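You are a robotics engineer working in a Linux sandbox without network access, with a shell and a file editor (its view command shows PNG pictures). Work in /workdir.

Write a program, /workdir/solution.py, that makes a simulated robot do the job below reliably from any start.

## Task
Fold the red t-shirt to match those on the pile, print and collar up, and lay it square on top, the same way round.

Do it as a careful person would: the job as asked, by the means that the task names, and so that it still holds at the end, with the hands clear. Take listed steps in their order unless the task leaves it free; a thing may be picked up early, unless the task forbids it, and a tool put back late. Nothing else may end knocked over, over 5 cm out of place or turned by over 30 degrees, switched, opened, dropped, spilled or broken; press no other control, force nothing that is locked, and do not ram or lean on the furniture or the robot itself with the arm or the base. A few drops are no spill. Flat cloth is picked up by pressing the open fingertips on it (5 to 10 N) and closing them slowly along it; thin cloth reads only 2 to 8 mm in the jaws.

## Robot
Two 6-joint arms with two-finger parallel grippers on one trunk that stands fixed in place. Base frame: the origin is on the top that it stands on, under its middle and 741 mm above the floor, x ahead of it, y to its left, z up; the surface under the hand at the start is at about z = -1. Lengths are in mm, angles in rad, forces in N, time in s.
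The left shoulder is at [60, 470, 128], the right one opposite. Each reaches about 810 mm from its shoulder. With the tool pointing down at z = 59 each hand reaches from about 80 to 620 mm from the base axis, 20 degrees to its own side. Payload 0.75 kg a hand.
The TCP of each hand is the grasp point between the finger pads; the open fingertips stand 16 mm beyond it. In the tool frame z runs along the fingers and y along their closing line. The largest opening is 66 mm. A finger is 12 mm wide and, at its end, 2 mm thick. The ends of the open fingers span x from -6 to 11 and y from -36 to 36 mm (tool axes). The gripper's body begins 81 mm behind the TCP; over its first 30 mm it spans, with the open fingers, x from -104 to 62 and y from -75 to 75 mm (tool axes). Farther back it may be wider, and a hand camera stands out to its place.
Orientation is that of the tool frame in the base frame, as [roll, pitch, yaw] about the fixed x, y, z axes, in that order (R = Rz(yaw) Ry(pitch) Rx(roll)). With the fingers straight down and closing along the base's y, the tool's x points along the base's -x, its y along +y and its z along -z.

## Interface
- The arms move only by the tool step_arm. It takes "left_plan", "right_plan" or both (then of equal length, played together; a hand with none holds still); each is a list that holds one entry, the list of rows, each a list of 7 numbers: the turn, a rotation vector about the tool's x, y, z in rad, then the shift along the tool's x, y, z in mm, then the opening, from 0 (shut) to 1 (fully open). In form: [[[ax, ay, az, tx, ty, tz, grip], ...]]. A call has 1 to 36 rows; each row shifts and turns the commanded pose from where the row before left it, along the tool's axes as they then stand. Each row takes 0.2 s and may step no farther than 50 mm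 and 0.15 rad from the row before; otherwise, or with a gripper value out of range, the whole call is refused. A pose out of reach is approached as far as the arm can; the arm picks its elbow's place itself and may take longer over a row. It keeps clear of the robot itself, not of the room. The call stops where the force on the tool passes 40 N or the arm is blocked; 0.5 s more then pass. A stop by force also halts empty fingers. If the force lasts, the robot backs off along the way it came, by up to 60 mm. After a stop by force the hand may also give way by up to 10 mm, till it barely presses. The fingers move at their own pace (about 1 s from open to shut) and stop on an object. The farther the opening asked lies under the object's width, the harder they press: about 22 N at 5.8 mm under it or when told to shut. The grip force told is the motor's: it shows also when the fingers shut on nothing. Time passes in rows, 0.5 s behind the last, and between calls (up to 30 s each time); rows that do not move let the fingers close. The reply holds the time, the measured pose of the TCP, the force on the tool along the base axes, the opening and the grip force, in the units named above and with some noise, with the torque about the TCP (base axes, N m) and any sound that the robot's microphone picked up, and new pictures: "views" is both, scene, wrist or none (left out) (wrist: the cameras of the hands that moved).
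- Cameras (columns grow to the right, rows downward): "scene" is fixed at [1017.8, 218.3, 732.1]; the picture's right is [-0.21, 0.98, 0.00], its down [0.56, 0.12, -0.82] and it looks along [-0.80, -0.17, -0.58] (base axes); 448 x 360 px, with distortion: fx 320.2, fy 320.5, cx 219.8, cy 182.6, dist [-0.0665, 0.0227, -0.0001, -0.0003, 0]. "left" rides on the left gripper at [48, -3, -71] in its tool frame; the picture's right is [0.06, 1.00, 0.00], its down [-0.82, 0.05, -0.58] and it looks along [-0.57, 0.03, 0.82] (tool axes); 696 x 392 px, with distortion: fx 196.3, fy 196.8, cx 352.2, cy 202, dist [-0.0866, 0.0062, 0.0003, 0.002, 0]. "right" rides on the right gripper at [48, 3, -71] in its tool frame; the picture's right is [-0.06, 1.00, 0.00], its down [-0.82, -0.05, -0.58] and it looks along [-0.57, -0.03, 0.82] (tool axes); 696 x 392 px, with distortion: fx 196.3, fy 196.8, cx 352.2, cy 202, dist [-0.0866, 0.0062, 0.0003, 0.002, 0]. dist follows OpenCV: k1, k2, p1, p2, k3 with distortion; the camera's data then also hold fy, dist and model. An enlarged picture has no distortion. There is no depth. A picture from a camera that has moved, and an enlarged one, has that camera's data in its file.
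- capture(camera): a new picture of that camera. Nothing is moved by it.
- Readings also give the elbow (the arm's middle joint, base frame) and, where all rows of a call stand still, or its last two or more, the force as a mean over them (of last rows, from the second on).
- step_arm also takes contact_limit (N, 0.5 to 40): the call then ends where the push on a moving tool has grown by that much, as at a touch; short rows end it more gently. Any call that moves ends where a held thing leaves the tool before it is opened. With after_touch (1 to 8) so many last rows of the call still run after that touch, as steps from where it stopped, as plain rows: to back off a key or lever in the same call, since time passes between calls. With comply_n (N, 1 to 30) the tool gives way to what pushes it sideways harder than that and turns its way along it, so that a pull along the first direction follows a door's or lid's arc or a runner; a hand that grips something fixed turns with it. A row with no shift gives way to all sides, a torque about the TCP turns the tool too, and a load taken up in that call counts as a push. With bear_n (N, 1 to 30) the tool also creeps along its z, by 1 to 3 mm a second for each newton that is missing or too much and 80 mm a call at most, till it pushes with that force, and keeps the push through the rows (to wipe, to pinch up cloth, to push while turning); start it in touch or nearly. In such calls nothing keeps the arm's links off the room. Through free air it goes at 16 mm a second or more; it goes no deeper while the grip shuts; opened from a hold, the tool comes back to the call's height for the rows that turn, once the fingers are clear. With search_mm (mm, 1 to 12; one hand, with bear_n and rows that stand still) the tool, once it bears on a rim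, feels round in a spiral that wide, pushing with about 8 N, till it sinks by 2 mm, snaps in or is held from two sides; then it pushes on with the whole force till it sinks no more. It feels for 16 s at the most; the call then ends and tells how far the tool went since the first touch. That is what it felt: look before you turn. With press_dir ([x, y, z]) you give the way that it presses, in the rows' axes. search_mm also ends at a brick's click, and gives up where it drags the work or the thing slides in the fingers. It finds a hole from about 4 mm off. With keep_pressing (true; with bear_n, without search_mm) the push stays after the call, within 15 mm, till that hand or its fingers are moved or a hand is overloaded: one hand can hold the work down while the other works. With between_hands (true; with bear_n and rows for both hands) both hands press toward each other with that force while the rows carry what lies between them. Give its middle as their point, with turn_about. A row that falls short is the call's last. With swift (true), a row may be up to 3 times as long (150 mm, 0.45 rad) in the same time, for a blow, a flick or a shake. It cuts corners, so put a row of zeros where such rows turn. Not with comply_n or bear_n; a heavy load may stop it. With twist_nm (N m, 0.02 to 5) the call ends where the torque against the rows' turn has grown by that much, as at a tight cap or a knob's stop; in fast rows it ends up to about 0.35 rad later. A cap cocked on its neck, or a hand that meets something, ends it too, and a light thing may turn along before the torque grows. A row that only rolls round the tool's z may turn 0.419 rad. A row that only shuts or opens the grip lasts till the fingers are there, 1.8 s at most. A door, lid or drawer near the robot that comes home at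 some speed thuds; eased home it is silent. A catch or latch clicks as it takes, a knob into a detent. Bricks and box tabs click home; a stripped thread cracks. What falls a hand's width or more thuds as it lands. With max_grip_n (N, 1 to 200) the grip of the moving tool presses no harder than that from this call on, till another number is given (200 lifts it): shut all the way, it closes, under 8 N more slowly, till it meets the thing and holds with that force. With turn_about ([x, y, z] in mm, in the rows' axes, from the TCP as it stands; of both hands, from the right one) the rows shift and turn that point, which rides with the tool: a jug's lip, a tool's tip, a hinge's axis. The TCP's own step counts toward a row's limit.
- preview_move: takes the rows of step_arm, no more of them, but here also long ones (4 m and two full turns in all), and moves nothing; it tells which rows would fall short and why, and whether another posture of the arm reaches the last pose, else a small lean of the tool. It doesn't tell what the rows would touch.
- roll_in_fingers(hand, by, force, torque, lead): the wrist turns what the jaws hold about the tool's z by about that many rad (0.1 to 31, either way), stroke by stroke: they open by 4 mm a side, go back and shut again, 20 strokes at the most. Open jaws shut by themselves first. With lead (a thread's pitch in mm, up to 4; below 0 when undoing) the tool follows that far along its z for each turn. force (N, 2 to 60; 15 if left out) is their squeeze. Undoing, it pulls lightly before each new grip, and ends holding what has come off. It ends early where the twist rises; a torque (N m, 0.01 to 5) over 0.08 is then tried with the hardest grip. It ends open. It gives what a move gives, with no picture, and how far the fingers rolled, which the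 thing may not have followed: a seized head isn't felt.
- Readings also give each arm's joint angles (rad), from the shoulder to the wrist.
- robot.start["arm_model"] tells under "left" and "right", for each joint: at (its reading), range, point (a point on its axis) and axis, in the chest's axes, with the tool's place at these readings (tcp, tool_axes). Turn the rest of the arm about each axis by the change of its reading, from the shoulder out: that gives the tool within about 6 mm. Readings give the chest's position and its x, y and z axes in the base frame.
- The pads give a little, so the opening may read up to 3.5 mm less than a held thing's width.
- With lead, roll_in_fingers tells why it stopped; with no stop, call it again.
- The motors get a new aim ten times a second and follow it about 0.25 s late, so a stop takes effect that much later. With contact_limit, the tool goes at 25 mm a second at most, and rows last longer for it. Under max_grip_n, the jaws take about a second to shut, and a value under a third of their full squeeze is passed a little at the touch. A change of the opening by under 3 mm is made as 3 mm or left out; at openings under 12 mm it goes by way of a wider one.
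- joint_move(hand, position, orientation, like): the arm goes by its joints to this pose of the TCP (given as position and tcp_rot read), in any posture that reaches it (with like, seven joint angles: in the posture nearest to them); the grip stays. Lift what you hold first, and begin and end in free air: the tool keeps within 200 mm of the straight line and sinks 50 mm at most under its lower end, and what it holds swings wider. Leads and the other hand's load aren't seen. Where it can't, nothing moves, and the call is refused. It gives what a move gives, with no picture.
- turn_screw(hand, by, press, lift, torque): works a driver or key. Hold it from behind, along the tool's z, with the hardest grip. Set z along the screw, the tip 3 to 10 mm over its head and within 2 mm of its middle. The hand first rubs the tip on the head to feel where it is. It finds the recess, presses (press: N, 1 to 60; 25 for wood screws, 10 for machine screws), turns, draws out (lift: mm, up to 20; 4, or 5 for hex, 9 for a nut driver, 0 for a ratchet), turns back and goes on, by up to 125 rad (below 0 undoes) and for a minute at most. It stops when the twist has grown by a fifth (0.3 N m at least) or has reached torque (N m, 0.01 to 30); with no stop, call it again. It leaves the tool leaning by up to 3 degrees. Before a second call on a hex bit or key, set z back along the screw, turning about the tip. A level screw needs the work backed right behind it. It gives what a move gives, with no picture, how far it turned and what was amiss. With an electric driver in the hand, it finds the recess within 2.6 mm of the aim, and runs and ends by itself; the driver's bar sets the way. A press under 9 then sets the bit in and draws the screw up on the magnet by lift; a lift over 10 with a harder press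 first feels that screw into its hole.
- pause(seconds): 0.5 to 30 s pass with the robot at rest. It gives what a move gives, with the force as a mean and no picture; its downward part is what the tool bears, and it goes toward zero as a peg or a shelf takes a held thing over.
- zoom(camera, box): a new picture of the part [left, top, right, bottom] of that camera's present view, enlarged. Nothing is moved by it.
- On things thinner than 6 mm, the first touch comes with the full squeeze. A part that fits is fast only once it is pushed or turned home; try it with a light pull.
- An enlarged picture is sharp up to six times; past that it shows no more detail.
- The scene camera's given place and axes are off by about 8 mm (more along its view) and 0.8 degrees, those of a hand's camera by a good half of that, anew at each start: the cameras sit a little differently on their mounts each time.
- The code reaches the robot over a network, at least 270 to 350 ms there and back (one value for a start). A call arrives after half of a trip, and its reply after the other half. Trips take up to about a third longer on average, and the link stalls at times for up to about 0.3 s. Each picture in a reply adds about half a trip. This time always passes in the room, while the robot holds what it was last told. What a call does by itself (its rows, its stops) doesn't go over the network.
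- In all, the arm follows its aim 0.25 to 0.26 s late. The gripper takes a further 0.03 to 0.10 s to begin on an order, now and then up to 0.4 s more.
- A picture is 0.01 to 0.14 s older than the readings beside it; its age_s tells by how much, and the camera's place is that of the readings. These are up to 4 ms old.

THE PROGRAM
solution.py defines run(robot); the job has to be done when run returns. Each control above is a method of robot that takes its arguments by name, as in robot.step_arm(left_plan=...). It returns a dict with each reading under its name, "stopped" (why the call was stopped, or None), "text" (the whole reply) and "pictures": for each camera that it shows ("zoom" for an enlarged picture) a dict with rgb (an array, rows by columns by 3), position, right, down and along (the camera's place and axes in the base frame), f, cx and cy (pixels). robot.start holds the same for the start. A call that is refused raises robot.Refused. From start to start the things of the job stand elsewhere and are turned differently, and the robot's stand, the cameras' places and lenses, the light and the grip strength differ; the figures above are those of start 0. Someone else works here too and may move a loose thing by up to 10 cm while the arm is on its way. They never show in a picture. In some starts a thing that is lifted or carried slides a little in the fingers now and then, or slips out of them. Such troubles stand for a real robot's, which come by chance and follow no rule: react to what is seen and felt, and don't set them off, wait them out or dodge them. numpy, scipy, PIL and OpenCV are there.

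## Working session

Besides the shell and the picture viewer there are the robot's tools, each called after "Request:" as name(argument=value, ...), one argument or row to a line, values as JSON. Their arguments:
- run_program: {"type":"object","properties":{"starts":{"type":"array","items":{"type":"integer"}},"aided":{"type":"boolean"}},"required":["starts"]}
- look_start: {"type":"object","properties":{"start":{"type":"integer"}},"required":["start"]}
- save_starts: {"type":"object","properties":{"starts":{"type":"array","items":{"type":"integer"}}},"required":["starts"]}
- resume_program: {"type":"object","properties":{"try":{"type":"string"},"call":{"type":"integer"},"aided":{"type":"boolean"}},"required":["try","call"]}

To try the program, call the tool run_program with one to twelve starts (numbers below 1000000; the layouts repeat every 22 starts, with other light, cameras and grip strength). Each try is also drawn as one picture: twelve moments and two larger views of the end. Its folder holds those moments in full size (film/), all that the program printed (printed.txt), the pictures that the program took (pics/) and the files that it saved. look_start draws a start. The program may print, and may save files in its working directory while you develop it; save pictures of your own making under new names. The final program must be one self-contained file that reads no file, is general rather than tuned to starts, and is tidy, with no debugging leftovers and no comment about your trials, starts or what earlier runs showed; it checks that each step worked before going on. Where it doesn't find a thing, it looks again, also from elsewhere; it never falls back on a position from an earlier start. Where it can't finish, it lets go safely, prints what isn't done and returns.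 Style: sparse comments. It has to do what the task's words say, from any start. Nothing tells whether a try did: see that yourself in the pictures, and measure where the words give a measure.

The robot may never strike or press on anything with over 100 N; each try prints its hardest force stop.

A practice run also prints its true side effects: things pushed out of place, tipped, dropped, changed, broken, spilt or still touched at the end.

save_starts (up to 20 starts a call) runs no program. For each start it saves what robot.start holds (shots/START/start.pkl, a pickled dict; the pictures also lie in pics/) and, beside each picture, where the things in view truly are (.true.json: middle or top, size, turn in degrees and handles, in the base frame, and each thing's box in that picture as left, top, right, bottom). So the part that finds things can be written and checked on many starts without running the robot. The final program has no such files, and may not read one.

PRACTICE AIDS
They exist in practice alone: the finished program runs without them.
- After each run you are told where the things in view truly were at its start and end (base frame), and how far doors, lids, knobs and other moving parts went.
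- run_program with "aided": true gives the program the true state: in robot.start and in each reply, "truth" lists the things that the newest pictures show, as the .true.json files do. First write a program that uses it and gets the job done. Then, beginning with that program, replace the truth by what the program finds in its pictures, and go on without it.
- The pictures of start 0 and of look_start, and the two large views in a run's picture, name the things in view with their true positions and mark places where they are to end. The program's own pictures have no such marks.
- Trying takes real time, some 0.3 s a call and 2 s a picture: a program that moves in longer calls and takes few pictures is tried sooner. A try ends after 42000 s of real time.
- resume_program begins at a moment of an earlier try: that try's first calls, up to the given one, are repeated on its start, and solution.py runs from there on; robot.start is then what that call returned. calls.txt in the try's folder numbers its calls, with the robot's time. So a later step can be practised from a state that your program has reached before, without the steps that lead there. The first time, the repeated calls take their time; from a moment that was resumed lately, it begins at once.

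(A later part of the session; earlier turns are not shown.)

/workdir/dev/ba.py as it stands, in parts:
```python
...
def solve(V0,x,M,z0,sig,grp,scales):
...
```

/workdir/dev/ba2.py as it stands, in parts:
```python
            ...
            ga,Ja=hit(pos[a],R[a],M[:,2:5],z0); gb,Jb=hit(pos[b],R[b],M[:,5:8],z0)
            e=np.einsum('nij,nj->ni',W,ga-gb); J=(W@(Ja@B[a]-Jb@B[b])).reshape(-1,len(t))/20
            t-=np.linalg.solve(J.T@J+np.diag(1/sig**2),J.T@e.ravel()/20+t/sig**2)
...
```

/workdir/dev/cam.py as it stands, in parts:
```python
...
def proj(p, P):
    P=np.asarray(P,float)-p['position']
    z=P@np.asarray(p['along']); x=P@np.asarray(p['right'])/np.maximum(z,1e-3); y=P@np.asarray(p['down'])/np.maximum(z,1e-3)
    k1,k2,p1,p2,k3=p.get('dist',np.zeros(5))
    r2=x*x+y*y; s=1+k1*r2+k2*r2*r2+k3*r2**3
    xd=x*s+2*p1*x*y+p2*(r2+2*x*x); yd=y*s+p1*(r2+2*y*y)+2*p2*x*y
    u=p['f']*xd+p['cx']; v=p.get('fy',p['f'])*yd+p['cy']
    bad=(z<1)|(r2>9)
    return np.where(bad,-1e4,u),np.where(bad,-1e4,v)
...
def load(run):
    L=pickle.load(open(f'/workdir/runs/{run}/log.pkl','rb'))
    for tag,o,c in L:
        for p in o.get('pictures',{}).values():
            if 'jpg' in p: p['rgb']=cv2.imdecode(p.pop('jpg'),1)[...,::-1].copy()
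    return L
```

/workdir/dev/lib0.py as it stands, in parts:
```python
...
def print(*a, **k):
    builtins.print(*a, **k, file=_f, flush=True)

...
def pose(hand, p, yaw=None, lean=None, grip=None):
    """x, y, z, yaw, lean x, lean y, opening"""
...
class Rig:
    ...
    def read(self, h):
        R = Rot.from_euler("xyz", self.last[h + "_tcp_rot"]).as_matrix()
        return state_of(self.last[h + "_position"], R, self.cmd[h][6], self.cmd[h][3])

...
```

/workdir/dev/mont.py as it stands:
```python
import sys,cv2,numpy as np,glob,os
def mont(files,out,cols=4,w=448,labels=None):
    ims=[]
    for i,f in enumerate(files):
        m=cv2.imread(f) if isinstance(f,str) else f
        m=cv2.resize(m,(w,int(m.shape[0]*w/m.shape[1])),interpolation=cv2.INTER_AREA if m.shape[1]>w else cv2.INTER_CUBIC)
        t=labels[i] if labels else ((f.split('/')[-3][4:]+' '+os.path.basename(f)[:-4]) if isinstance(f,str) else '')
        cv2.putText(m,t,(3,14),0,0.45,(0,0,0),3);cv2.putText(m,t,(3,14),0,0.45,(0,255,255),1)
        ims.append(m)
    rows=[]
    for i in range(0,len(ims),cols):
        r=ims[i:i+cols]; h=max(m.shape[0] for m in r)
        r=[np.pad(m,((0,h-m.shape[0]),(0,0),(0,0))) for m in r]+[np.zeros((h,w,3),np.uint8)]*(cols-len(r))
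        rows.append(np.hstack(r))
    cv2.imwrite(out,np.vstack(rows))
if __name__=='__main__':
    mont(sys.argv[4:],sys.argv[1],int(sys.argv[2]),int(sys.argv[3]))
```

```bash
mkdir -p /workdir/src; cd /workdir; cat > src/a_arm.py <<'EOF'
"""Spread a crumpled t-shirt, fold it like those on the pile and lay it on top of them.

Lengths are in mm and angles in rad, in the base frame. A hand's state is the array
[x, y, z, yaw, lean x, lean y, opening]: the fingers point down, turned by yaw, then tipped toward lean.
"""
import itertools

import cv2
import numpy as np
from scipy import ndimage
from scipy.optimize import minimize
from scipy.spatial.transform import Rotation

HANDS = ("left", "right")
SIDE = {"left": 1, "right": -1}
SHOULDER = {h: np.array([60.0, 470.0 * SIDE[h], 128.0]) for h in HANDS}
UPPER_ARM, FOREARM, HAND, CRANK = 305.9, 300.0, 200.0, 0.196
STRETCHED = 598.0
JOINT_MIN = np.array([-3.0, -1.75, 0.08, -2.9, 0.2, -2.98])
JOINT_MAX = np.array([3.0, 1.2, 3.05, 2.9, 2.14, 2.98])
FINGERTIP, JAWS = 16.0, 66.0
DOWN = np.diag([-1.0, 1.0, -1.0])
HAND_BALLS = np.array([[0, 25, -10, 18], [0, -25, -10, 18], [0, 35, -55, 28], [0, -35, -55, 28],
                       [0, 50, -100, 32], [0, -50, -100, 32], [36, 0, -100, 30], [-72, 0, -105, 38],
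                       [0, 0, -150, 45], [0, 0, -200, 42]], float)
POLE_BALLS = np.array([[0, 0, 20, 58]] + [[0, 0, z, 40 if z < 130 else 25] for z in range(70, 900, 30)], float)


class Setback(Exception):
    """A step did not work, and the shirt has to be looked at again."""


def wrap(angle):
    return (angle + np.pi) % (2 * np.pi) - np.pi


def heading(angle):
    return np.array([np.cos(angle), np.sin(angle)])


def angle_of(v):
    return np.arctan2(v[1], v[0])


def unit(v):
    return v / max(np.linalg.norm(v), 1e-9)


def rot_y(a):
    return np.array([[np.cos(a), 0, np.sin(a)], [0, 1, 0], [-np.sin(a), 0, np.cos(a)]])


def rot_z(a):
    return np.array([[np.cos(a), -np.sin(a), 0], [np.sin(a), np.cos(a), 0], [0, 0, 1]])


# ---------------------------------------------------------------- arm geometry

def lean_matrix(lean):
    turn = rot_z(angle_of(lean))
    return turn @ rot_y(-np.hypot(*lean)) @ turn.T


def tool_axes(state):
    return lean_matrix(state[4:6]) @ rot_z(state[3]) @ DOWN


def bearing(hand, point):
    return angle_of(np.asarray(point[:2]) - SHOULDER[hand][:2])


def state_of(hand, point, axes, opening):
    lean = unit(axes[:2, 2]) * np.arccos(np.clip(-axes[2, 2], -1, 1))
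    ahead = bearing(hand, point)
    yaw = ahead + wrap(angle_of((lean_matrix(lean).T @ axes @ DOWN)[:, 0]) - ahead)
    return np.array([*point, yaw, *lean, opening])


def forward(hand, q):
    """A point on each joint's axis, those axes, the TCP and the tool's axes."""
    waist = rot_z(q[0])
    fore = waist @ rot_y(q[1] + q[2])
    tool = fore @ rot_z(q[3]) @ rot_y(q[4])
    elbow = SHOULDER[hand] + UPPER_ARM * (waist @ rot_y(q[1] + CRANK))[:, 2]
    wrist = elbow + FOREARM * fore[:, 2]
    points = np.array([SHOULDER[hand], SHOULDER[hand], elbow, wrist, wrist, wrist])
    axes = np.array([waist[:, 2], waist[:, 1], waist[:, 1], fore[:, 2], tool[:, 1], tool[:, 2]])
    return points, axes, wrist + HAND * tool[:, 2], tool @ rot_z(q[5])


def inverse(hand, state, spare=0.0):
    """Joint angles for a state, or None. With spare = 1 they keep a little way from all limits."""
    tool = tool_axes(state)
    wrist = state[:3] - HAND * tool[:, 2] - SHOULDER[hand]
    span = np.linalg.norm(wrist)
    if not 90 < span < STRETCHED - 8 * spare or np.hypot(*wrist[:2]) < 50:
        return None
    line = np.arccos(wrist[2] / span)
    upper = line - np.arccos((UPPER_ARM ** 2 + span ** 2 - FOREARM ** 2) / (2 * UPPER_ARM * span))
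    fore = line + np.arccos((FOREARM ** 2 + span ** 2 - UPPER_ARM ** 2) / (2 * FOREARM * span))
    m = (rot_z(angle_of(wrist)) @ rot_y(fore)).T @ tool
    q = np.array([angle_of(wrist), upper - CRANK, fore - upper + CRANK, angle_of(m[:, 2]),
                  np.arccos(np.clip(m[2, 2], -1, 1)), np.arctan2(m[2, 1], -m[2, 0])])
    return q if np.all((q > JOINT_MIN + 0.04 * spare) & (q < JOINT_MAX - 0.04 * spare)) else None


def reaching(hand, point, yaw, opening):
    """The state at a point that leans away from the shoulder as little as the arm allows."""
    ahead = bearing(hand, point)
    yaw = ahead + np.clip(yaw - ahead, -2.8, 2.8)
    for lean in np.arange(0, 1.8, 0.04):
        state = np.array([*point, yaw, *(lean * heading(ahead)), opening])
        if inverse(hand, state, 1) is not None:
            return state
    raise Setback(f"the {hand} hand cannot reach {np.round(point)}")


def shifted(state, by=(0, 0, 0), opening=None):
    return np.array([*(state[:3] + by), *state[3:6], state[6] if opening is None else opening])


def gap(a, b):
    return (np.linalg.norm(a[:, None, :3] - b[:, :3], axis=2) - a[:, None, 3] - b[:, 3]).min()


def arm_balls(hand, state):
    """Balls that cover the hand and forearm, or None if they are out of reach or touch the robot or table."""
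    q = inverse(hand, state)
    if q is None:
        return None
    joints = forward(hand, q)[0]
    tool = np.c_[state[:3] + HAND_BALLS[:, :3] @ tool_axes(state).T, HAND_BALLS[:, 3]]
    balls = np.r_[tool, np.c_[np.linspace(joints[2], joints[3], 8)[:-1], np.full(7, 38)]]
    own = np.r_[np.c_[np.linspace(joints[1], joints[2], 6), [55, 35, 30, 30, 30, 35]],
                [[*SHOULDER[hand][:2], 35, 85]]]
    clear = min(gap(balls, POLE_BALLS), gap(tool, own), (tool[4:, 2] - tool[4:, 3]).min())
    return balls if clear > 5 else None


def apart(states, room=12):
    balls = [arm_balls(h, s) for h, s in states.items()]
    return all(b is not None for b in balls) and (len(balls) < 2 or gap(*balls) > room)


def joint_readings(hand, reply):
    mirror = -SIDE[hand]
    return np.delete(reply[hand + "_joint angles"], 2) * [mirror, 1, 1, mirror, 1, mirror]


def read_pose(hand, reply):
    return np.array(reply[hand + "_position"], float), Rotation.from_euler("xyz", reply[hand + "_tcp_rot"]).as_matrix()


def joint_effect(hand, q, point):
    """Shift of a point on the tool, and turn of the tool, for a small turn of each joint (6 x 6)."""
    points, axes = forward(hand, q)[:2]
    return np.c_[np.cross(axes, point - points), axes].T


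class Arms:
    """Moves the hands through true states, allowing for the joints' zero offsets."""

    def __init__(self, robot):
        self.robot = robot
        self.reply = robot.start
        self.offsets = {h: np.zeros(6) for h in HANDS}
        self.aim, self.state = {}, {}
        for h in HANDS:
            self.restart(h, min(self.width(h) / JAWS, 1.0))

    def width(self, hand):
        return self.reply[hand + "_gripper_width"]

    def true_state(self, hand, pose, opening):
        error = joint_effect(hand, joint_readings(hand, self.reply), pose[0]) @ self.offsets[hand]
        return state_of(hand, pose[0] + error[:3], Rotation.from_rotvec(error[3:]).as_matrix() @ pose[1], opening)

    def measured(self, hand):
        return self.true_state(hand, read_pose(hand, self.reply), self.state[hand][6])

    def restart(self, hand, opening):
        self.aim[hand] = read_pose(hand, self.reply)
        self.state[hand] = self.true_state(hand, self.aim[hand], opening)

    def set_offsets(self, offsets):
        self.offsets = offsets
        self.state = {h: self.true_state(h, self.aim[h], self.state[h][6]) for h in HANDS}

    def path(self, stops, step=46.0, turn=0.135, start=None):
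        """States of both hands, row by row. A stop may give its own "step" or its least number of "rows"."""
        rows = [dict(start or self.state)]
        for stop in stops:
            first = rows[-1]
            change = {h: stop.get(h, first[h]) - first[h] for h in HANDS}
            need = [max(np.linalg.norm(d[:3]) / stop.get("step", step), self.swing(first[h], d) / turn)
                    for h, d in change.items()]
            count = max(int(np.ceil(max(need))), stop.get("rows", 1))
            rows += [{h: first[h] + change[h] * (i + 1) / count for h in HANDS} for i in range(count)]
        return rows[1:]

    @staticmethod
    def swing(state, change):
        axes = np.array([tool_axes(state + change * k) for k in np.linspace(0, 1, 7)])
        return 6 * Rotation.from_matrix(axes[:-1].transpose(0, 2, 1) @ axes[1:]).magnitude().max()

    def is_free(self, stops, start=None, room=12):
        return all(apart(row, room) for row in self.path(stops, start=start))

    def command(self, hand, state):
        q = inverse(hand, state)
        error = joint_effect(hand, joint_readings(hand, self.reply) if q is None else q, state[:3]) @ self.offsets[hand]
        return state[:3] - error[:3], Rotation.from_rotvec(-error[3:]).as_matrix() @ tool_axes(state)

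    def run(self, stops, **options):
        """Plays the stops, and returns why the robot ended them early, or None."""
        hands = [h for h in HANDS if any(h in stop for stop in stops)]
        rows = self.path(stops, 140.0, 0.4) if options.get("swift") else self.path(stops)
        for first in range(0, len(rows), 36):
            plans = {h + "_plan": [[]] for h in hands}
            aim = dict(self.aim)
            for row in rows[first:first + 36]:
                for h in hands:
                    (p0, r0), (p1, r1) = aim[h], self.command(h, row[h])
                    numbers = [*Rotation.from_matrix(r0.T @ r1).as_rotvec(), *(r0.T @ (p1 - p0)), np.clip(row[h][6], 0, 1)]
                    plans[h + "_plan"][0].append([float(n) for n in numbers])
                    aim[h] = p1, r1
            more = {"views": "none"} if first + 36 < len(rows) else {}
            self.reply = self.robot.step_arm(**plans, **{**options, **more})
            self.aim, self.state = aim, dict(row)
            dbg_move(self, hands, len(rows))  #D
            why = self.reply["stopped"] or ("out of reach" if "out of reach" in self.reply["text"] else None)
            if why:
                for h in hands:
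                    self.restart(h, min(self.width(h) / JAWS, 1.0) if self.width(h) > 18 else 0.0)
                return why
        return None

    def move(self, *stops, **options):
        why = self.run(stops, **options)
        if why:
            raise Setback(f"a move ended early: {why}")

    def travel(self, goal, **options):
        """Takes empty hands to their goals by the first of a few simple routes that is free."""
        single = [{h: s} for h, s in goal.items()]
        back = {h: reaching(h, [300, 330 * SIDE[h], 260], s[3], s[6]) for h, s in goal.items()}
        routes = [[goal], single, single[::-1]] + [[{**goal, h: s}, goal] for h, s in back.items()] + [[back, goal]]
        self.move(*next((r for r in routes if self.is_free(r)), routes[-1]), **options)


EOF
cat > src/b_see.py <<'EOF'
# ---------------------------------------------------------------- pictures

CELL = 2.5
CORNER = np.array([-150.0, -780.0])
GRID = CORNER + CELL * np.stack(np.indices((360, 625)), axis=-1)


def disc(radius):
    size = 2 * int(round(radius / CELL)) + 1
    return cv2.getStructuringElement(cv2.MORPH_ELLIPSE, (size, size))


def morph(mask, operation, radius):
    return cv2.morphologyEx(mask.astype(np.uint8), operation, disc(radius)) > 0


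def sample(image, points):
    """Values of a map of the table at points."""
    cells = np.moveaxis((np.atleast_2d(points) - CORNER) / CELL, -1, 0)
    return ndimage.map_coordinates(np.asarray(image, np.float32), cells, order=1, mode="nearest")


def depth_in(mask):
    """Distance to the mask's border: above zero inside, below zero outside."""
    inner, outer = (cv2.distanceTransform(m.astype(np.uint8), cv2.DIST_L2, 5) for m in (mask, ~mask))
    return CELL * np.where(mask, inner - 0.5, 0.5 - outer)


def blobs(mask, least_area):
    labels, count = ndimage.label(mask)
    areas = np.bincount(labels.ravel(), minlength=count + 1)[1:] * CELL ** 2
    return [labels == i + 1 for i in np.argsort(-areas) if areas[i] > least_area]


def outline(mask):
    contours = cv2.findContours(mask.astype(np.uint8), cv2.RETR_EXTERNAL, cv2.CHAIN_APPROX_NONE)[0]
    return CORNER + CELL * max(contours, key=len)[:, 0, ::-1]


class View:
    """One picture, sorted into kinds of pixels, with the camera's place."""

    def __init__(self, camera, reply):
        self.data = data = reply["pictures"][camera]
        self.camera = camera
        self.given = np.array(data["position"], float), np.stack([data[k] for k in ("right", "down", "along")], axis=1)
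        self.position, self.axes = self.given

        # How the camera's pose depends on the 30 errors: joints and camera mount of each hand, scene camera.
        self.effect = np.zeros((6, 30))
        if camera in HANDS:
            first = 12 * HANDS.index(camera)
            self.effect[:, first:first + 6] = joint_effect(camera, joint_readings(camera, reply), self.position)
            self.effect[:, first + 6:first + 12] = np.kron(np.eye(2), read_pose(camera, reply)[1])
        else:
            self.effect[:, 24:] = np.eye(6)

        rgb = np.asarray(data["rgb"], np.float32)
        red, green, blue = cv2.split(np.log(cv2.GaussianBlur(rgb, (0, 0), 0.8) + 8))
        redness = red - green - 0.6 * (green - blue)
        self.grey = np.log(rgb.mean(axis=2) + 5)
        self.green = green
        self.cloth = (redness > 0.33) & (red > np.log(42))
        warm = cv2.GaussianBlur(red - blue, (0, 0), 1.3) > 0.25
        self.wood = morph(warm & (abs(redness - 0.03) < 0.15) & (red > np.log(55)), cv2.MORPH_CLOSE, CELL)
        dark = morph((red < np.log(85)) & (red - blue < 0.22), cv2.MORPH_OPEN, CELL)
        self.clear = ~morph(dark, cv2.MORPH_DILATE, 3 * CELL)

    def correct(self, errors):
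        change = self.effect @ errors
        self.position = self.given[0] + change[:3]
        self.axes = Rotation.from_rotvec(change[3:]).as_matrix() @ self.given[1]
        return self

    def pixels(self, points):
        local = (points - self.position) @ self.axes
        x, y = (local[..., i] / np.maximum(local[..., 2], 1e-3) for i in (0, 1))
        k1, k2, p1, p2, k3 = self.data["dist"]
        r2 = np.minimum(x * x + y * y, 9)
        scale = 1 + r2 * (k1 + r2 * (k2 + r2 * k3))
        u = self.data["cx"] + self.data["f"] * (x * scale + 2 * p1 * x * y + p2 * (r2 + 2 * x * x))
        v = self.data["cy"] + self.data["fy"] * (y * scale + 2 * p2 * x * y + p1 * (r2 + 2 * y * y))
        return [np.where(r2 < 9, w, -99).astype(np.float32) for w in (u, v)]

    def from_above(self, height, *layers):
        """Layers of the picture as maps of a level plane, and last how steeply each cell is seen."""
        points = np.dstack([GRID, np.full(GRID.shape[:2], height)])
        u, v = self.pixels(points)
        steep = (self.position[2] - height) / np.linalg.norm(points - self.position, axis=2)
        return [cv2.remap(layer.astype(np.float32), u, v, cv2.INTER_LINEAR) for layer in layers] + [steep]


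# ---------------------------------------------------------------- calibration on the table's grain

def grain(view, height):
    grey, wood, steep = view.from_above(height, view.grey, morph(view.wood, cv2.MORPH_ERODE, 2 * CELL))
    seen = morph((wood > 0.99) & (steep > 0.5), cv2.MORPH_ERODE, 8).astype(np.float32)
    fine, coarse = (cv2.GaussianBlur(grey * seen, (0, 0), s) / (cv2.GaussianBlur(seen, (0, 0), s) + 1e-6)
                    for s in (0.8, 5))
    return np.clip(fine - coarse, -0.12, 0.12) * seen, seen


def match_grain(one, other, search, half=16):
    """Yields a place in one map, the same place in the other, and a weight matrix for their difference."""
    shared = cv2.blur(one[1] * other[1], (2 * half, 2 * half))[half:-half:20, half:-half:20]
    padded = np.pad(other[0], search)
    for i, j in 20 * np.argwhere(shared > 0.8):
        size = 2 * (half + search)
        score = cv2.matchTemplate(padded[i:i + size, j:j + size], one[0][i:i + 2 * half, j:j + 2 * half],
                                  cv2.TM_CCORR_NORMED)
        a, b = np.unravel_index(score.argmax(), score.shape)
        if not 0.5 < score[a, b] < 0.999 or min(a, b) < 1 or max(a, b) >= 2 * search:
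            continue
        s = score[a - 1:a + 2, b - 1:b + 2].astype(float)
        mixed = (s[0, 2] + s[2, 0] - s[0, 0] - s[2, 2]) / 4
        curve = np.array([[2 * s[1, 1] - s[0, 1] - s[2, 1], mixed], [mixed, 2 * s[1, 1] - s[1, 0] - s[1, 2]]])
        if np.linalg.eigvalsh(curve)[0] > 2e-3:
            fine = np.linalg.solve(curve, [(s[2, 1] - s[0, 1]) / 2, (s[1, 2] - s[1, 0]) / 2]).clip(-1, 1)
            place = GRID[i + half, j + half]
            yield place, place + CELL * (fine + [a, b] - search), np.linalg.cholesky(curve / (1.05 - s[1, 1])).T


def ground_points(views, index, rays, height):
    """Where rays meet the table, and how that changes with the 30 errors and the table's height."""
    origin = np.array([v.position for v in views])[index]
    way = np.einsum("nij,nj->ni", np.array([v.axes for v in views])[index], rays)
    way *= ((height - origin[:, 2]) / way[:, 2])[:, None]
    shift = np.dstack([np.tile(np.eye(2), (len(way), 1, 1)), -way[:, :2] / way[:, 2:]])
    turn = shift @ np.stack([np.cross(e, way) for e in np.eye(3)], axis=-1)
    slope = np.dstack([shift, turn]) @ np.array([v.effect for v in views])[index]
    return (origin + way)[:, :2], np.dstack([slope, -shift[:, :, 2]])


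def calibrate(views):
    """The errors of joints and cameras, and the table's height, with which all views of the grain agree."""
    spread = np.array(([0.02] * 3 + [0.035] * 3 + [3.5] * 3 + [0.006] * 3) * 2 + [8] * 3 + [0.012] * 3 + [4.0])
    expected = np.r_[np.zeros(30), -4.0]
    x = expected.copy()
    for search, tolerances in ((22, (30, 20, 10, 10, 5, 5, 3, 3, 2)), (9, (4, 3, 2, 1, 1)), (4, (1, 1, 0.7, 0.7))):
        maps = [grain(v, x[30]) for v in views]
        found = [(a, b, (np.r_[p, x[30]] - views[a].position) @ views[a].axes,
                  (np.r_[q, x[30]] - views[b].position) @ views[b].axes, weight)
                 for a, b in itertools.combinations(range(len(views)), 2)
                 for p, q, weight in match_grain(maps[a], maps[b], search)]
        if len(found) < 100:
            break
        a, b, rays_a, rays_b, weights = (np.array(column) for column in zip(*found))
        for tolerance in tolerances:
            (p, dp), (q, dq) = ground_points(views, a, rays_a, x[30]), ground_points(views, b, rays_b, x[30])
            miss = np.einsum("nij,nj->ni", weights, p - q)
            trust = 0.15 / np.sqrt(1 + (miss ** 2).sum(axis=1) / tolerance ** 2)
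            slope = (weights @ (dp - dq) * trust[:, None, None]).reshape(-1, 31)
            x -= np.linalg.solve(slope.T @ slope + np.diag(spread ** -2),
                                 slope.T @ (miss * trust[:, None]).ravel() + (x - expected) / spread ** 2)
            for v in views:
                v.correct(x[:30])
        dbg("calibration", len(found), np.percentile(np.linalg.norm(p - q, axis=1), [25, 50, 75]).round(1), x[30].round(1))  #D
    return x[:30], x[30]


# ---------------------------------------------------------------- what lies on the table

def cloth_map(views, height):
    """Cells of a level plane that no view shows to be free of cloth, and those of them that show the print."""
    red, bare, white, seen = (np.zeros(GRID.shape[:2], np.float32) for _ in range(4))
    for v in views:
        whole = ndimage.binary_fill_holes(morph(v.cloth, cv2.MORPH_CLOSE, CELL))
        pale = ~v.cloth & (v.green > np.median(v.green[v.cloth]) + 0.75) if v.cloth.any() else v.cloth
        inside, ink, clear, steep = v.from_above(height, whole, whole & pale, v.clear)
        weight = (clear > 0.99) * np.clip((steep - 0.35) / 0.3, 0, 1)
        red += weight * (inside > 0.5)
        bare += weight * (inside <= 0.5)
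        white += weight * ink
        seen += weight
    cloth = morph((red > 0.2) & (bare < 0.7) & (bare < 0.5 * red), cv2.MORPH_OPEN, CELL)
    cloth = ndimage.binary_fill_holes(morph(cloth, cv2.MORPH_CLOSE, 2 * CELL))
    return cloth, cloth & (white > 0.4 * seen)


def table_map(views, height):
    """Distance of each cell from the table's edge."""
    votes = np.zeros(GRID.shape[:2], np.float32)
    for v in views:
        if v.camera in HANDS:
            top, clear, steep = v.from_above(height, v.wood | v.cloth, v.clear)
            votes += (clear > 0.99) * (steep > 0.45) * steep ** 2 * (2 * top - 1)
    tops = blobs(morph(votes > 0, cv2.MORPH_OPEN, 25), 100000)
    if not tops:
        raise Setback("the table is not in view")
    hull = cv2.convexHull(np.argwhere(tops[0])[:, ::-1].astype(np.int32))
    return depth_in(cv2.fillConvexPoly(np.zeros(votes.shape, np.uint8), hull, 1) > 0)


class Box:
    """A rectangle on the table. Its "up" points to the collar; own coordinates are (across, up)."""

    def __init__(self, centre, angle, width=0.0, length=0.0):
        self.centre, self.angle, self.width, self.length = np.array(centre, float), angle, width, length
        self.up, self.across = heading(angle), heading(angle - np.pi / 2)

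    def place(self, own):
        return self.centre + np.asarray(own) @ [self.across, self.up]

    def own(self, points):
        return (points - self.centre) @ np.transpose([self.across, self.up])

    def distance(self, points):
        beyond = abs(self.own(points)) - [self.width / 2, self.length / 2]
        return np.linalg.norm(np.maximum(beyond, 0), axis=-1) + np.minimum(beyond.max(axis=-1), 0)


def fit_box(mask, rough_angle):
    """The rectangle whose sides run along most of a mask's outline."""
    edge = outline(mask)
    best = None
    for angle in rough_angle + np.radians(np.arange(-40, 41)):
        frame = Box(edge.mean(axis=0), angle)
        own = frame.own(edge)
        bounds = np.percentile(own, [10, 90], axis=0).ravel()
        values = own[:, [0, 1, 0, 1]]
        for _ in range(2):
            nearest = abs(values - bounds).argmin(axis=1)
            bounds = np.array([np.median(values[nearest == k, k]) if (nearest == k).any() else bounds[k] for k in range(4)])
        cost = np.log1p((abs(values - bounds).min(axis=1) / 6) ** 2).mean()
        if best is None or cost < best[0]:
            best = cost, Box(frame.place((bounds[:2] + bounds[2:]) / 2), angle, *(bounds[2:] - bounds[:2] + CELL))
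    return best[1]


def print_height(views, region, table):
    """The height at which the views agree best on the pattern inside a region."""
    def agreement(height):
        patterns = []
        for v in views:
            u, w = v.pixels(np.c_[GRID[region], np.full(region.sum(), height)][None, :30000])
            if cv2.remap(v.clear.astype(np.float32), u, w, cv2.INTER_LINEAR).mean() > 0.95:
                patterns.append(cv2.remap(v.green, u, w, cv2.INTER_LINEAR)[0])
        return np.corrcoef(patterns)[np.triu_indices(len(patterns), 1)].mean() if len(patterns) > 1 else -1
    return max(table + np.arange(4, 100, 2), key=agreement)


def folded_top(views, blob, table):
    """The top face of what lies folded in a blob, with its height and print, or None if it shows no print."""
    near = morph(blob, cv2.MORPH_DILATE, 15)
    height = print_height(views, depth_in(blob) > 0.3 * depth_in(blob).max(), table)
    ink = cloth_map(views, height)[1] & near
    faces = blobs(cloth_map(views, height - 6)[0] & near, 15000)
    if ink.sum() * CELL ** 2 < 3000 or not faces:
        return None
    middle = GRID[ink].mean(axis=0)
    box = fit_box(faces[0], angle_of(GRID[faces[0]].mean(axis=0) - middle))
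    box.height, box.mask, box.ink = height, faces[0], ink
    return box


def tips(mask):
    """Corners that stick out of a mask, as (point, outward direction, share of a disc there that is cloth)."""
    edge = outline(mask)
    kernel = disc(45).astype(np.float32)
    share = sample(cv2.filter2D(mask.astype(np.float32), -1, kernel / kernel.sum()), edge)
    inside = GRID[mask]
    found = []
    for i in np.argsort(share):
        if share[i] < 0.42 and all(np.linalg.norm(edge[i] - t[0]) > 70 for t in found):
            near = inside[np.linalg.norm(inside - edge[i], axis=1) < 45]
            found.append((edge[i], unit(edge[i] - near.mean(axis=0)), share[i]))
    return found


EOF
cat > src/z_dbg.py <<'EOF'


# ======================= development only
import os, pickle, time, traceback, inspect
_log, _t0, _n, _vf = [], time.time(), [0], [None]
np.set_printoptions(suppress=True, linewidth=200)


def dbg(*a):
    if _vf[0] is None:
        print(*a)
    else:
        print(*a, file=_vf[0], flush=True)


def dbg_move(arms, hands, n):
    o = arms.reply
    known = ("t:", "left_", "right_", "chest", "left joints allow", "right joints allow")
    who = [f.function for f in inspect.stack(0)[2:6] if f.function not in ("move", "travel", "run")][:2]
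    dbg(f"[{_n[0]}] {'<'.join(who)} t={o['t']} real={time.time() - _t0:.0f} rows={n}", o["stopped"] or "",
        *[l for l in o["text"].split("\n") if not l.startswith(known)],
        *[f"| {h[0]} {arms.state[h][:3].round().astype(int)} e{(arms.measured(h) - arms.state[h])[:3].round().astype(int)} F{np.round(o[h + '_force']).astype(int)} w{o[h + '_gripper_width']}" for h in hands])


def truth(name="red t-shirt"):
    for n, what, kw, o in _log[::-1]:
        for x in o.get("truth", []):
            if x["name"] == name:
                return x


def mosaic(views, height):
    acc, ws = np.zeros(GRID.shape[:2] + (3,)), np.zeros(GRID.shape[:2])
    for v in views:
        rgb, clear, one, steep = v.from_above(height, v.data["rgb"], v.clear, np.ones_like(v.grey))
        w = ((clear > .99) + 1e-4 * (one > .99)) * np.clip(steep, 0, 1) ** 14
        acc += rgb * w[..., None]; ws += w
    return (acc / (ws[..., None] + 1e-30)).astype(np.uint8)[..., ::-1].copy()


def dbg_map(name, views, height, masks=(), lines=(), points=()):
    im = cv2.resize(mosaic(views, height), None, fx=2, fy=2, interpolation=cv2.INTER_CUBIC)
    px = lambda p: np.round(((np.asarray(p)[..., :2] - CORNER) / CELL * 2 + .5)[..., ::-1]).astype(np.int32)
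    for m, col in zip(masks, [(0, 255, 0), (255, 128, 0), (255, 255, 255)]):
        cs = cv2.findContours(m.astype(np.uint8), cv2.RETR_LIST, cv2.CHAIN_APPROX_NONE)[0]
        cv2.polylines(im, [c * 2 for c in cs], True, col, 1)
    for l in lines:
        if isinstance(l, Box):
            l = l.place(np.array([[0, 1], [1, 1], [1, -1], [-1, -1], [-1, 1], [0, 1], [0, .7]]) * [l.width / 2, l.length / 2])
        cv2.polylines(im, [px(l)], True, (255, 255, 0), 1)
    for p in points:
        cv2.circle(im, tuple(map(int, px(p))), 4, (0, 255, 255), 1)
    for x in range(-100, 750, 100):
        for y in range(-700, 750, 100):
            cv2.drawMarker(im, tuple(map(int, px([x, y]))), (0, 0, 0) if x and y else (255, 0, 0), cv2.MARKER_CROSS, 5, 1)
    if _vf[0] is not None:
        cv2.imwrite(f"m{_n[0]:03d}_{name}.jpg", im)
    return im


class _Spy:
    def __init__(self, robot):
        self.robot, self.start = robot, robot.start
        self.keep("start", {}, robot.start)

    def keep(self, what, kw, o):
        o = dict(o)
        o["pictures"] = {c: {**{k: v for k, v in p.items() if k != "rgb"}, "jpg": cv2.imencode(".png", p["rgb"][..., ::-1])[1]} for c, p in o.get("pictures", {}).items()}
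        _log.append((_n[0], what, kw, o))
        with open("log.pkl", "ab") as f:
            pickle.dump(_log[-1], f)

    def __getattr__(self, what):
        if what == "Refused":
            return self.robot.Refused
        def call(**kw):
            _n[0] += 1
            o = getattr(self.robot, what)(**kw)
            self.keep(what, kw, o)
            return o
        return call


def dbg_keep(name, value):
    if _vf[0] is not None:
        with open("log.pkl", "ab") as f:
            pickle.dump((_n[0], name, value, {}), f)


_run = globals().get("run")


def run(robot):
    _vf[0] = open("verbose.txt", "w")
    try:
        (globals().get("experiment") or _run)(_Spy(robot))
    except Exception:
        dbg(traceback.format_exc())
        raise
    print(f"real {time.time() - _t0:.0f} s")
EOF
cat > dev/t1.py <<'EOF'
import sys; sys.path.insert(0,'/workdir/dev')
exec(open('/workdir/src/a_arm.py').read()+open('/workdir/src/b_see.py').read()+open('/workdir/src/z_dbg.py').read())
from cam import load
from mont import mont
ims=[]
for s in (54,17,8,2):
    L=load(f'006_start{s}')
    V=[View(c,L[i][1]) for i in (1,8,9,12,15,17,19,20,21,22) for c in L[i][1]['pictures'] if c!='scene' or i==1]
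    t=time.time(); err,z=calibrate(V); print('time',time.time()-t, 'true z',L[0][1]['truth'][0]['centre'][2]-30)
    tab=table_map(V,z); cl,ink=cloth_map(V,z+8); bl=blobs(cl,5000)
    boxes=[folded_top(V,b,z) for b in bl]; print('time',time.time()-t)
    pts=[]
    for b,m in zip(boxes,bl):
        if b: print(b.centre.round(),np.degrees(b.angle).round(),round(b.width),round(b.length),b.height,b.ink.sum()*CELL**2,b.own(GRID[b.ink].mean(0)).round(), [(t['centre'],t['yaw'],t['foot_top_z']) for t in L[1][1]['truth'] if 'folded' in t['name']][:1])
        else: T=tips(m); pts=[t[0] for t in T]; print([(t[0].round().tolist(),round(float(t[2]),2)) for t in T])
    ims.append(dbg_map('',V,z+8,[cl,tab>0]+[b.mask for b in boxes if b],[b for b in boxes if b],pts))
mont(ims,'/workdir/pics/a.png',2,1000)
EOF
python3 dev/t1.py
```

```text
calibration 1942 [0.9 1.7 3.4] 0.4
calibration 2127 [0.8 1.4 2.4] 0.0
calibration 2078 [0.8 1.5 2.5] -0.6
time 3.6396384239196777 true z 0.0
time 7.746568918228149
[([330.0, 480.0], 0.19), ([370.0, 300.0], 0.26), ([188.0, 448.0], 0.31), ([252.0, 258.0], 0.32)]
[([230.0, 35.0], 0.22), ([438.0, -70.0], 0.28), ([285.0, -40.0], 0.34), ([440.0, 20.0], 0.34), ([320.0, 118.0], 0.35)]
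calibration 2419 [2.1 3.9 7.2] -4.7
calibration 2419 [2.1 3.6 5.8] -4.7
calibration 2244 [2.  3.4 5.2] -4.7
time 3.719493865966797 true z -2.0
time 7.361905813217163
[([182.0, -5.0], 0.25), ([288.0, -210.0], 0.31), ([302.0, 12.0], 0.34), ([182.0, -125.0], 0.36), ([350.0, -125.0], 0.39)]
[([390.0, 412.0], 0.17), ([350.0, 228.0], 0.2), ([278.0, 458.0], 0.32), ([192.0, 298.0], 0.37), ([340.0, 302.0], 0.42)]
calibration 2093 [0.9 1.7 3.7] -3.9
calibration 2497 [0.7 1.4 2.6] -4.1
calibration 2467 [0.6 1.3 2.6] -3.9
time 3.6147725582122803 true z -6.0
time 7.395241975784302
[([485.0, 342.0], 0.06), ([422.0, 242.0], 0.19), ([495.0, 412.0], 0.21), ([312.0, 492.0], 0.34), ([225.0, 332.0], 0.36), ([432.0, 448.0], 0.39), ([378.0, 338.0], 0.4)]
[([145.0, 28.0], 0.18), ([335.0, -108.0], 0.29), ([350.0, -25.0], 0.35), ([242.0, 95.0], 0.36), ([192.0, -75.0], 0.39), ([320.0, 40.0], 0.41)]
calibration 2834 [0.8 1.5 3.3] -0.4
calibration 2855 [0.6 1.1 2.3] -0.5
calibration 2797 [0.6 1.1 2.2] -0.6
time 4.0471038818359375 true z 0.0
time 7.803701162338257
[([395.0, 552.0], 0.15), ([448.0, 368.0], 0.18), ([248.0, 510.0], 0.34), ([280.0, 330.0], 0.36)]
[([205.0, 60.0], 0.22), ([338.0, -135.0], 0.3), ([220.0, -68.0], 0.31), ([328.0, 88.0], 0.33), ([382.0, -58.0], 0.38)]
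```

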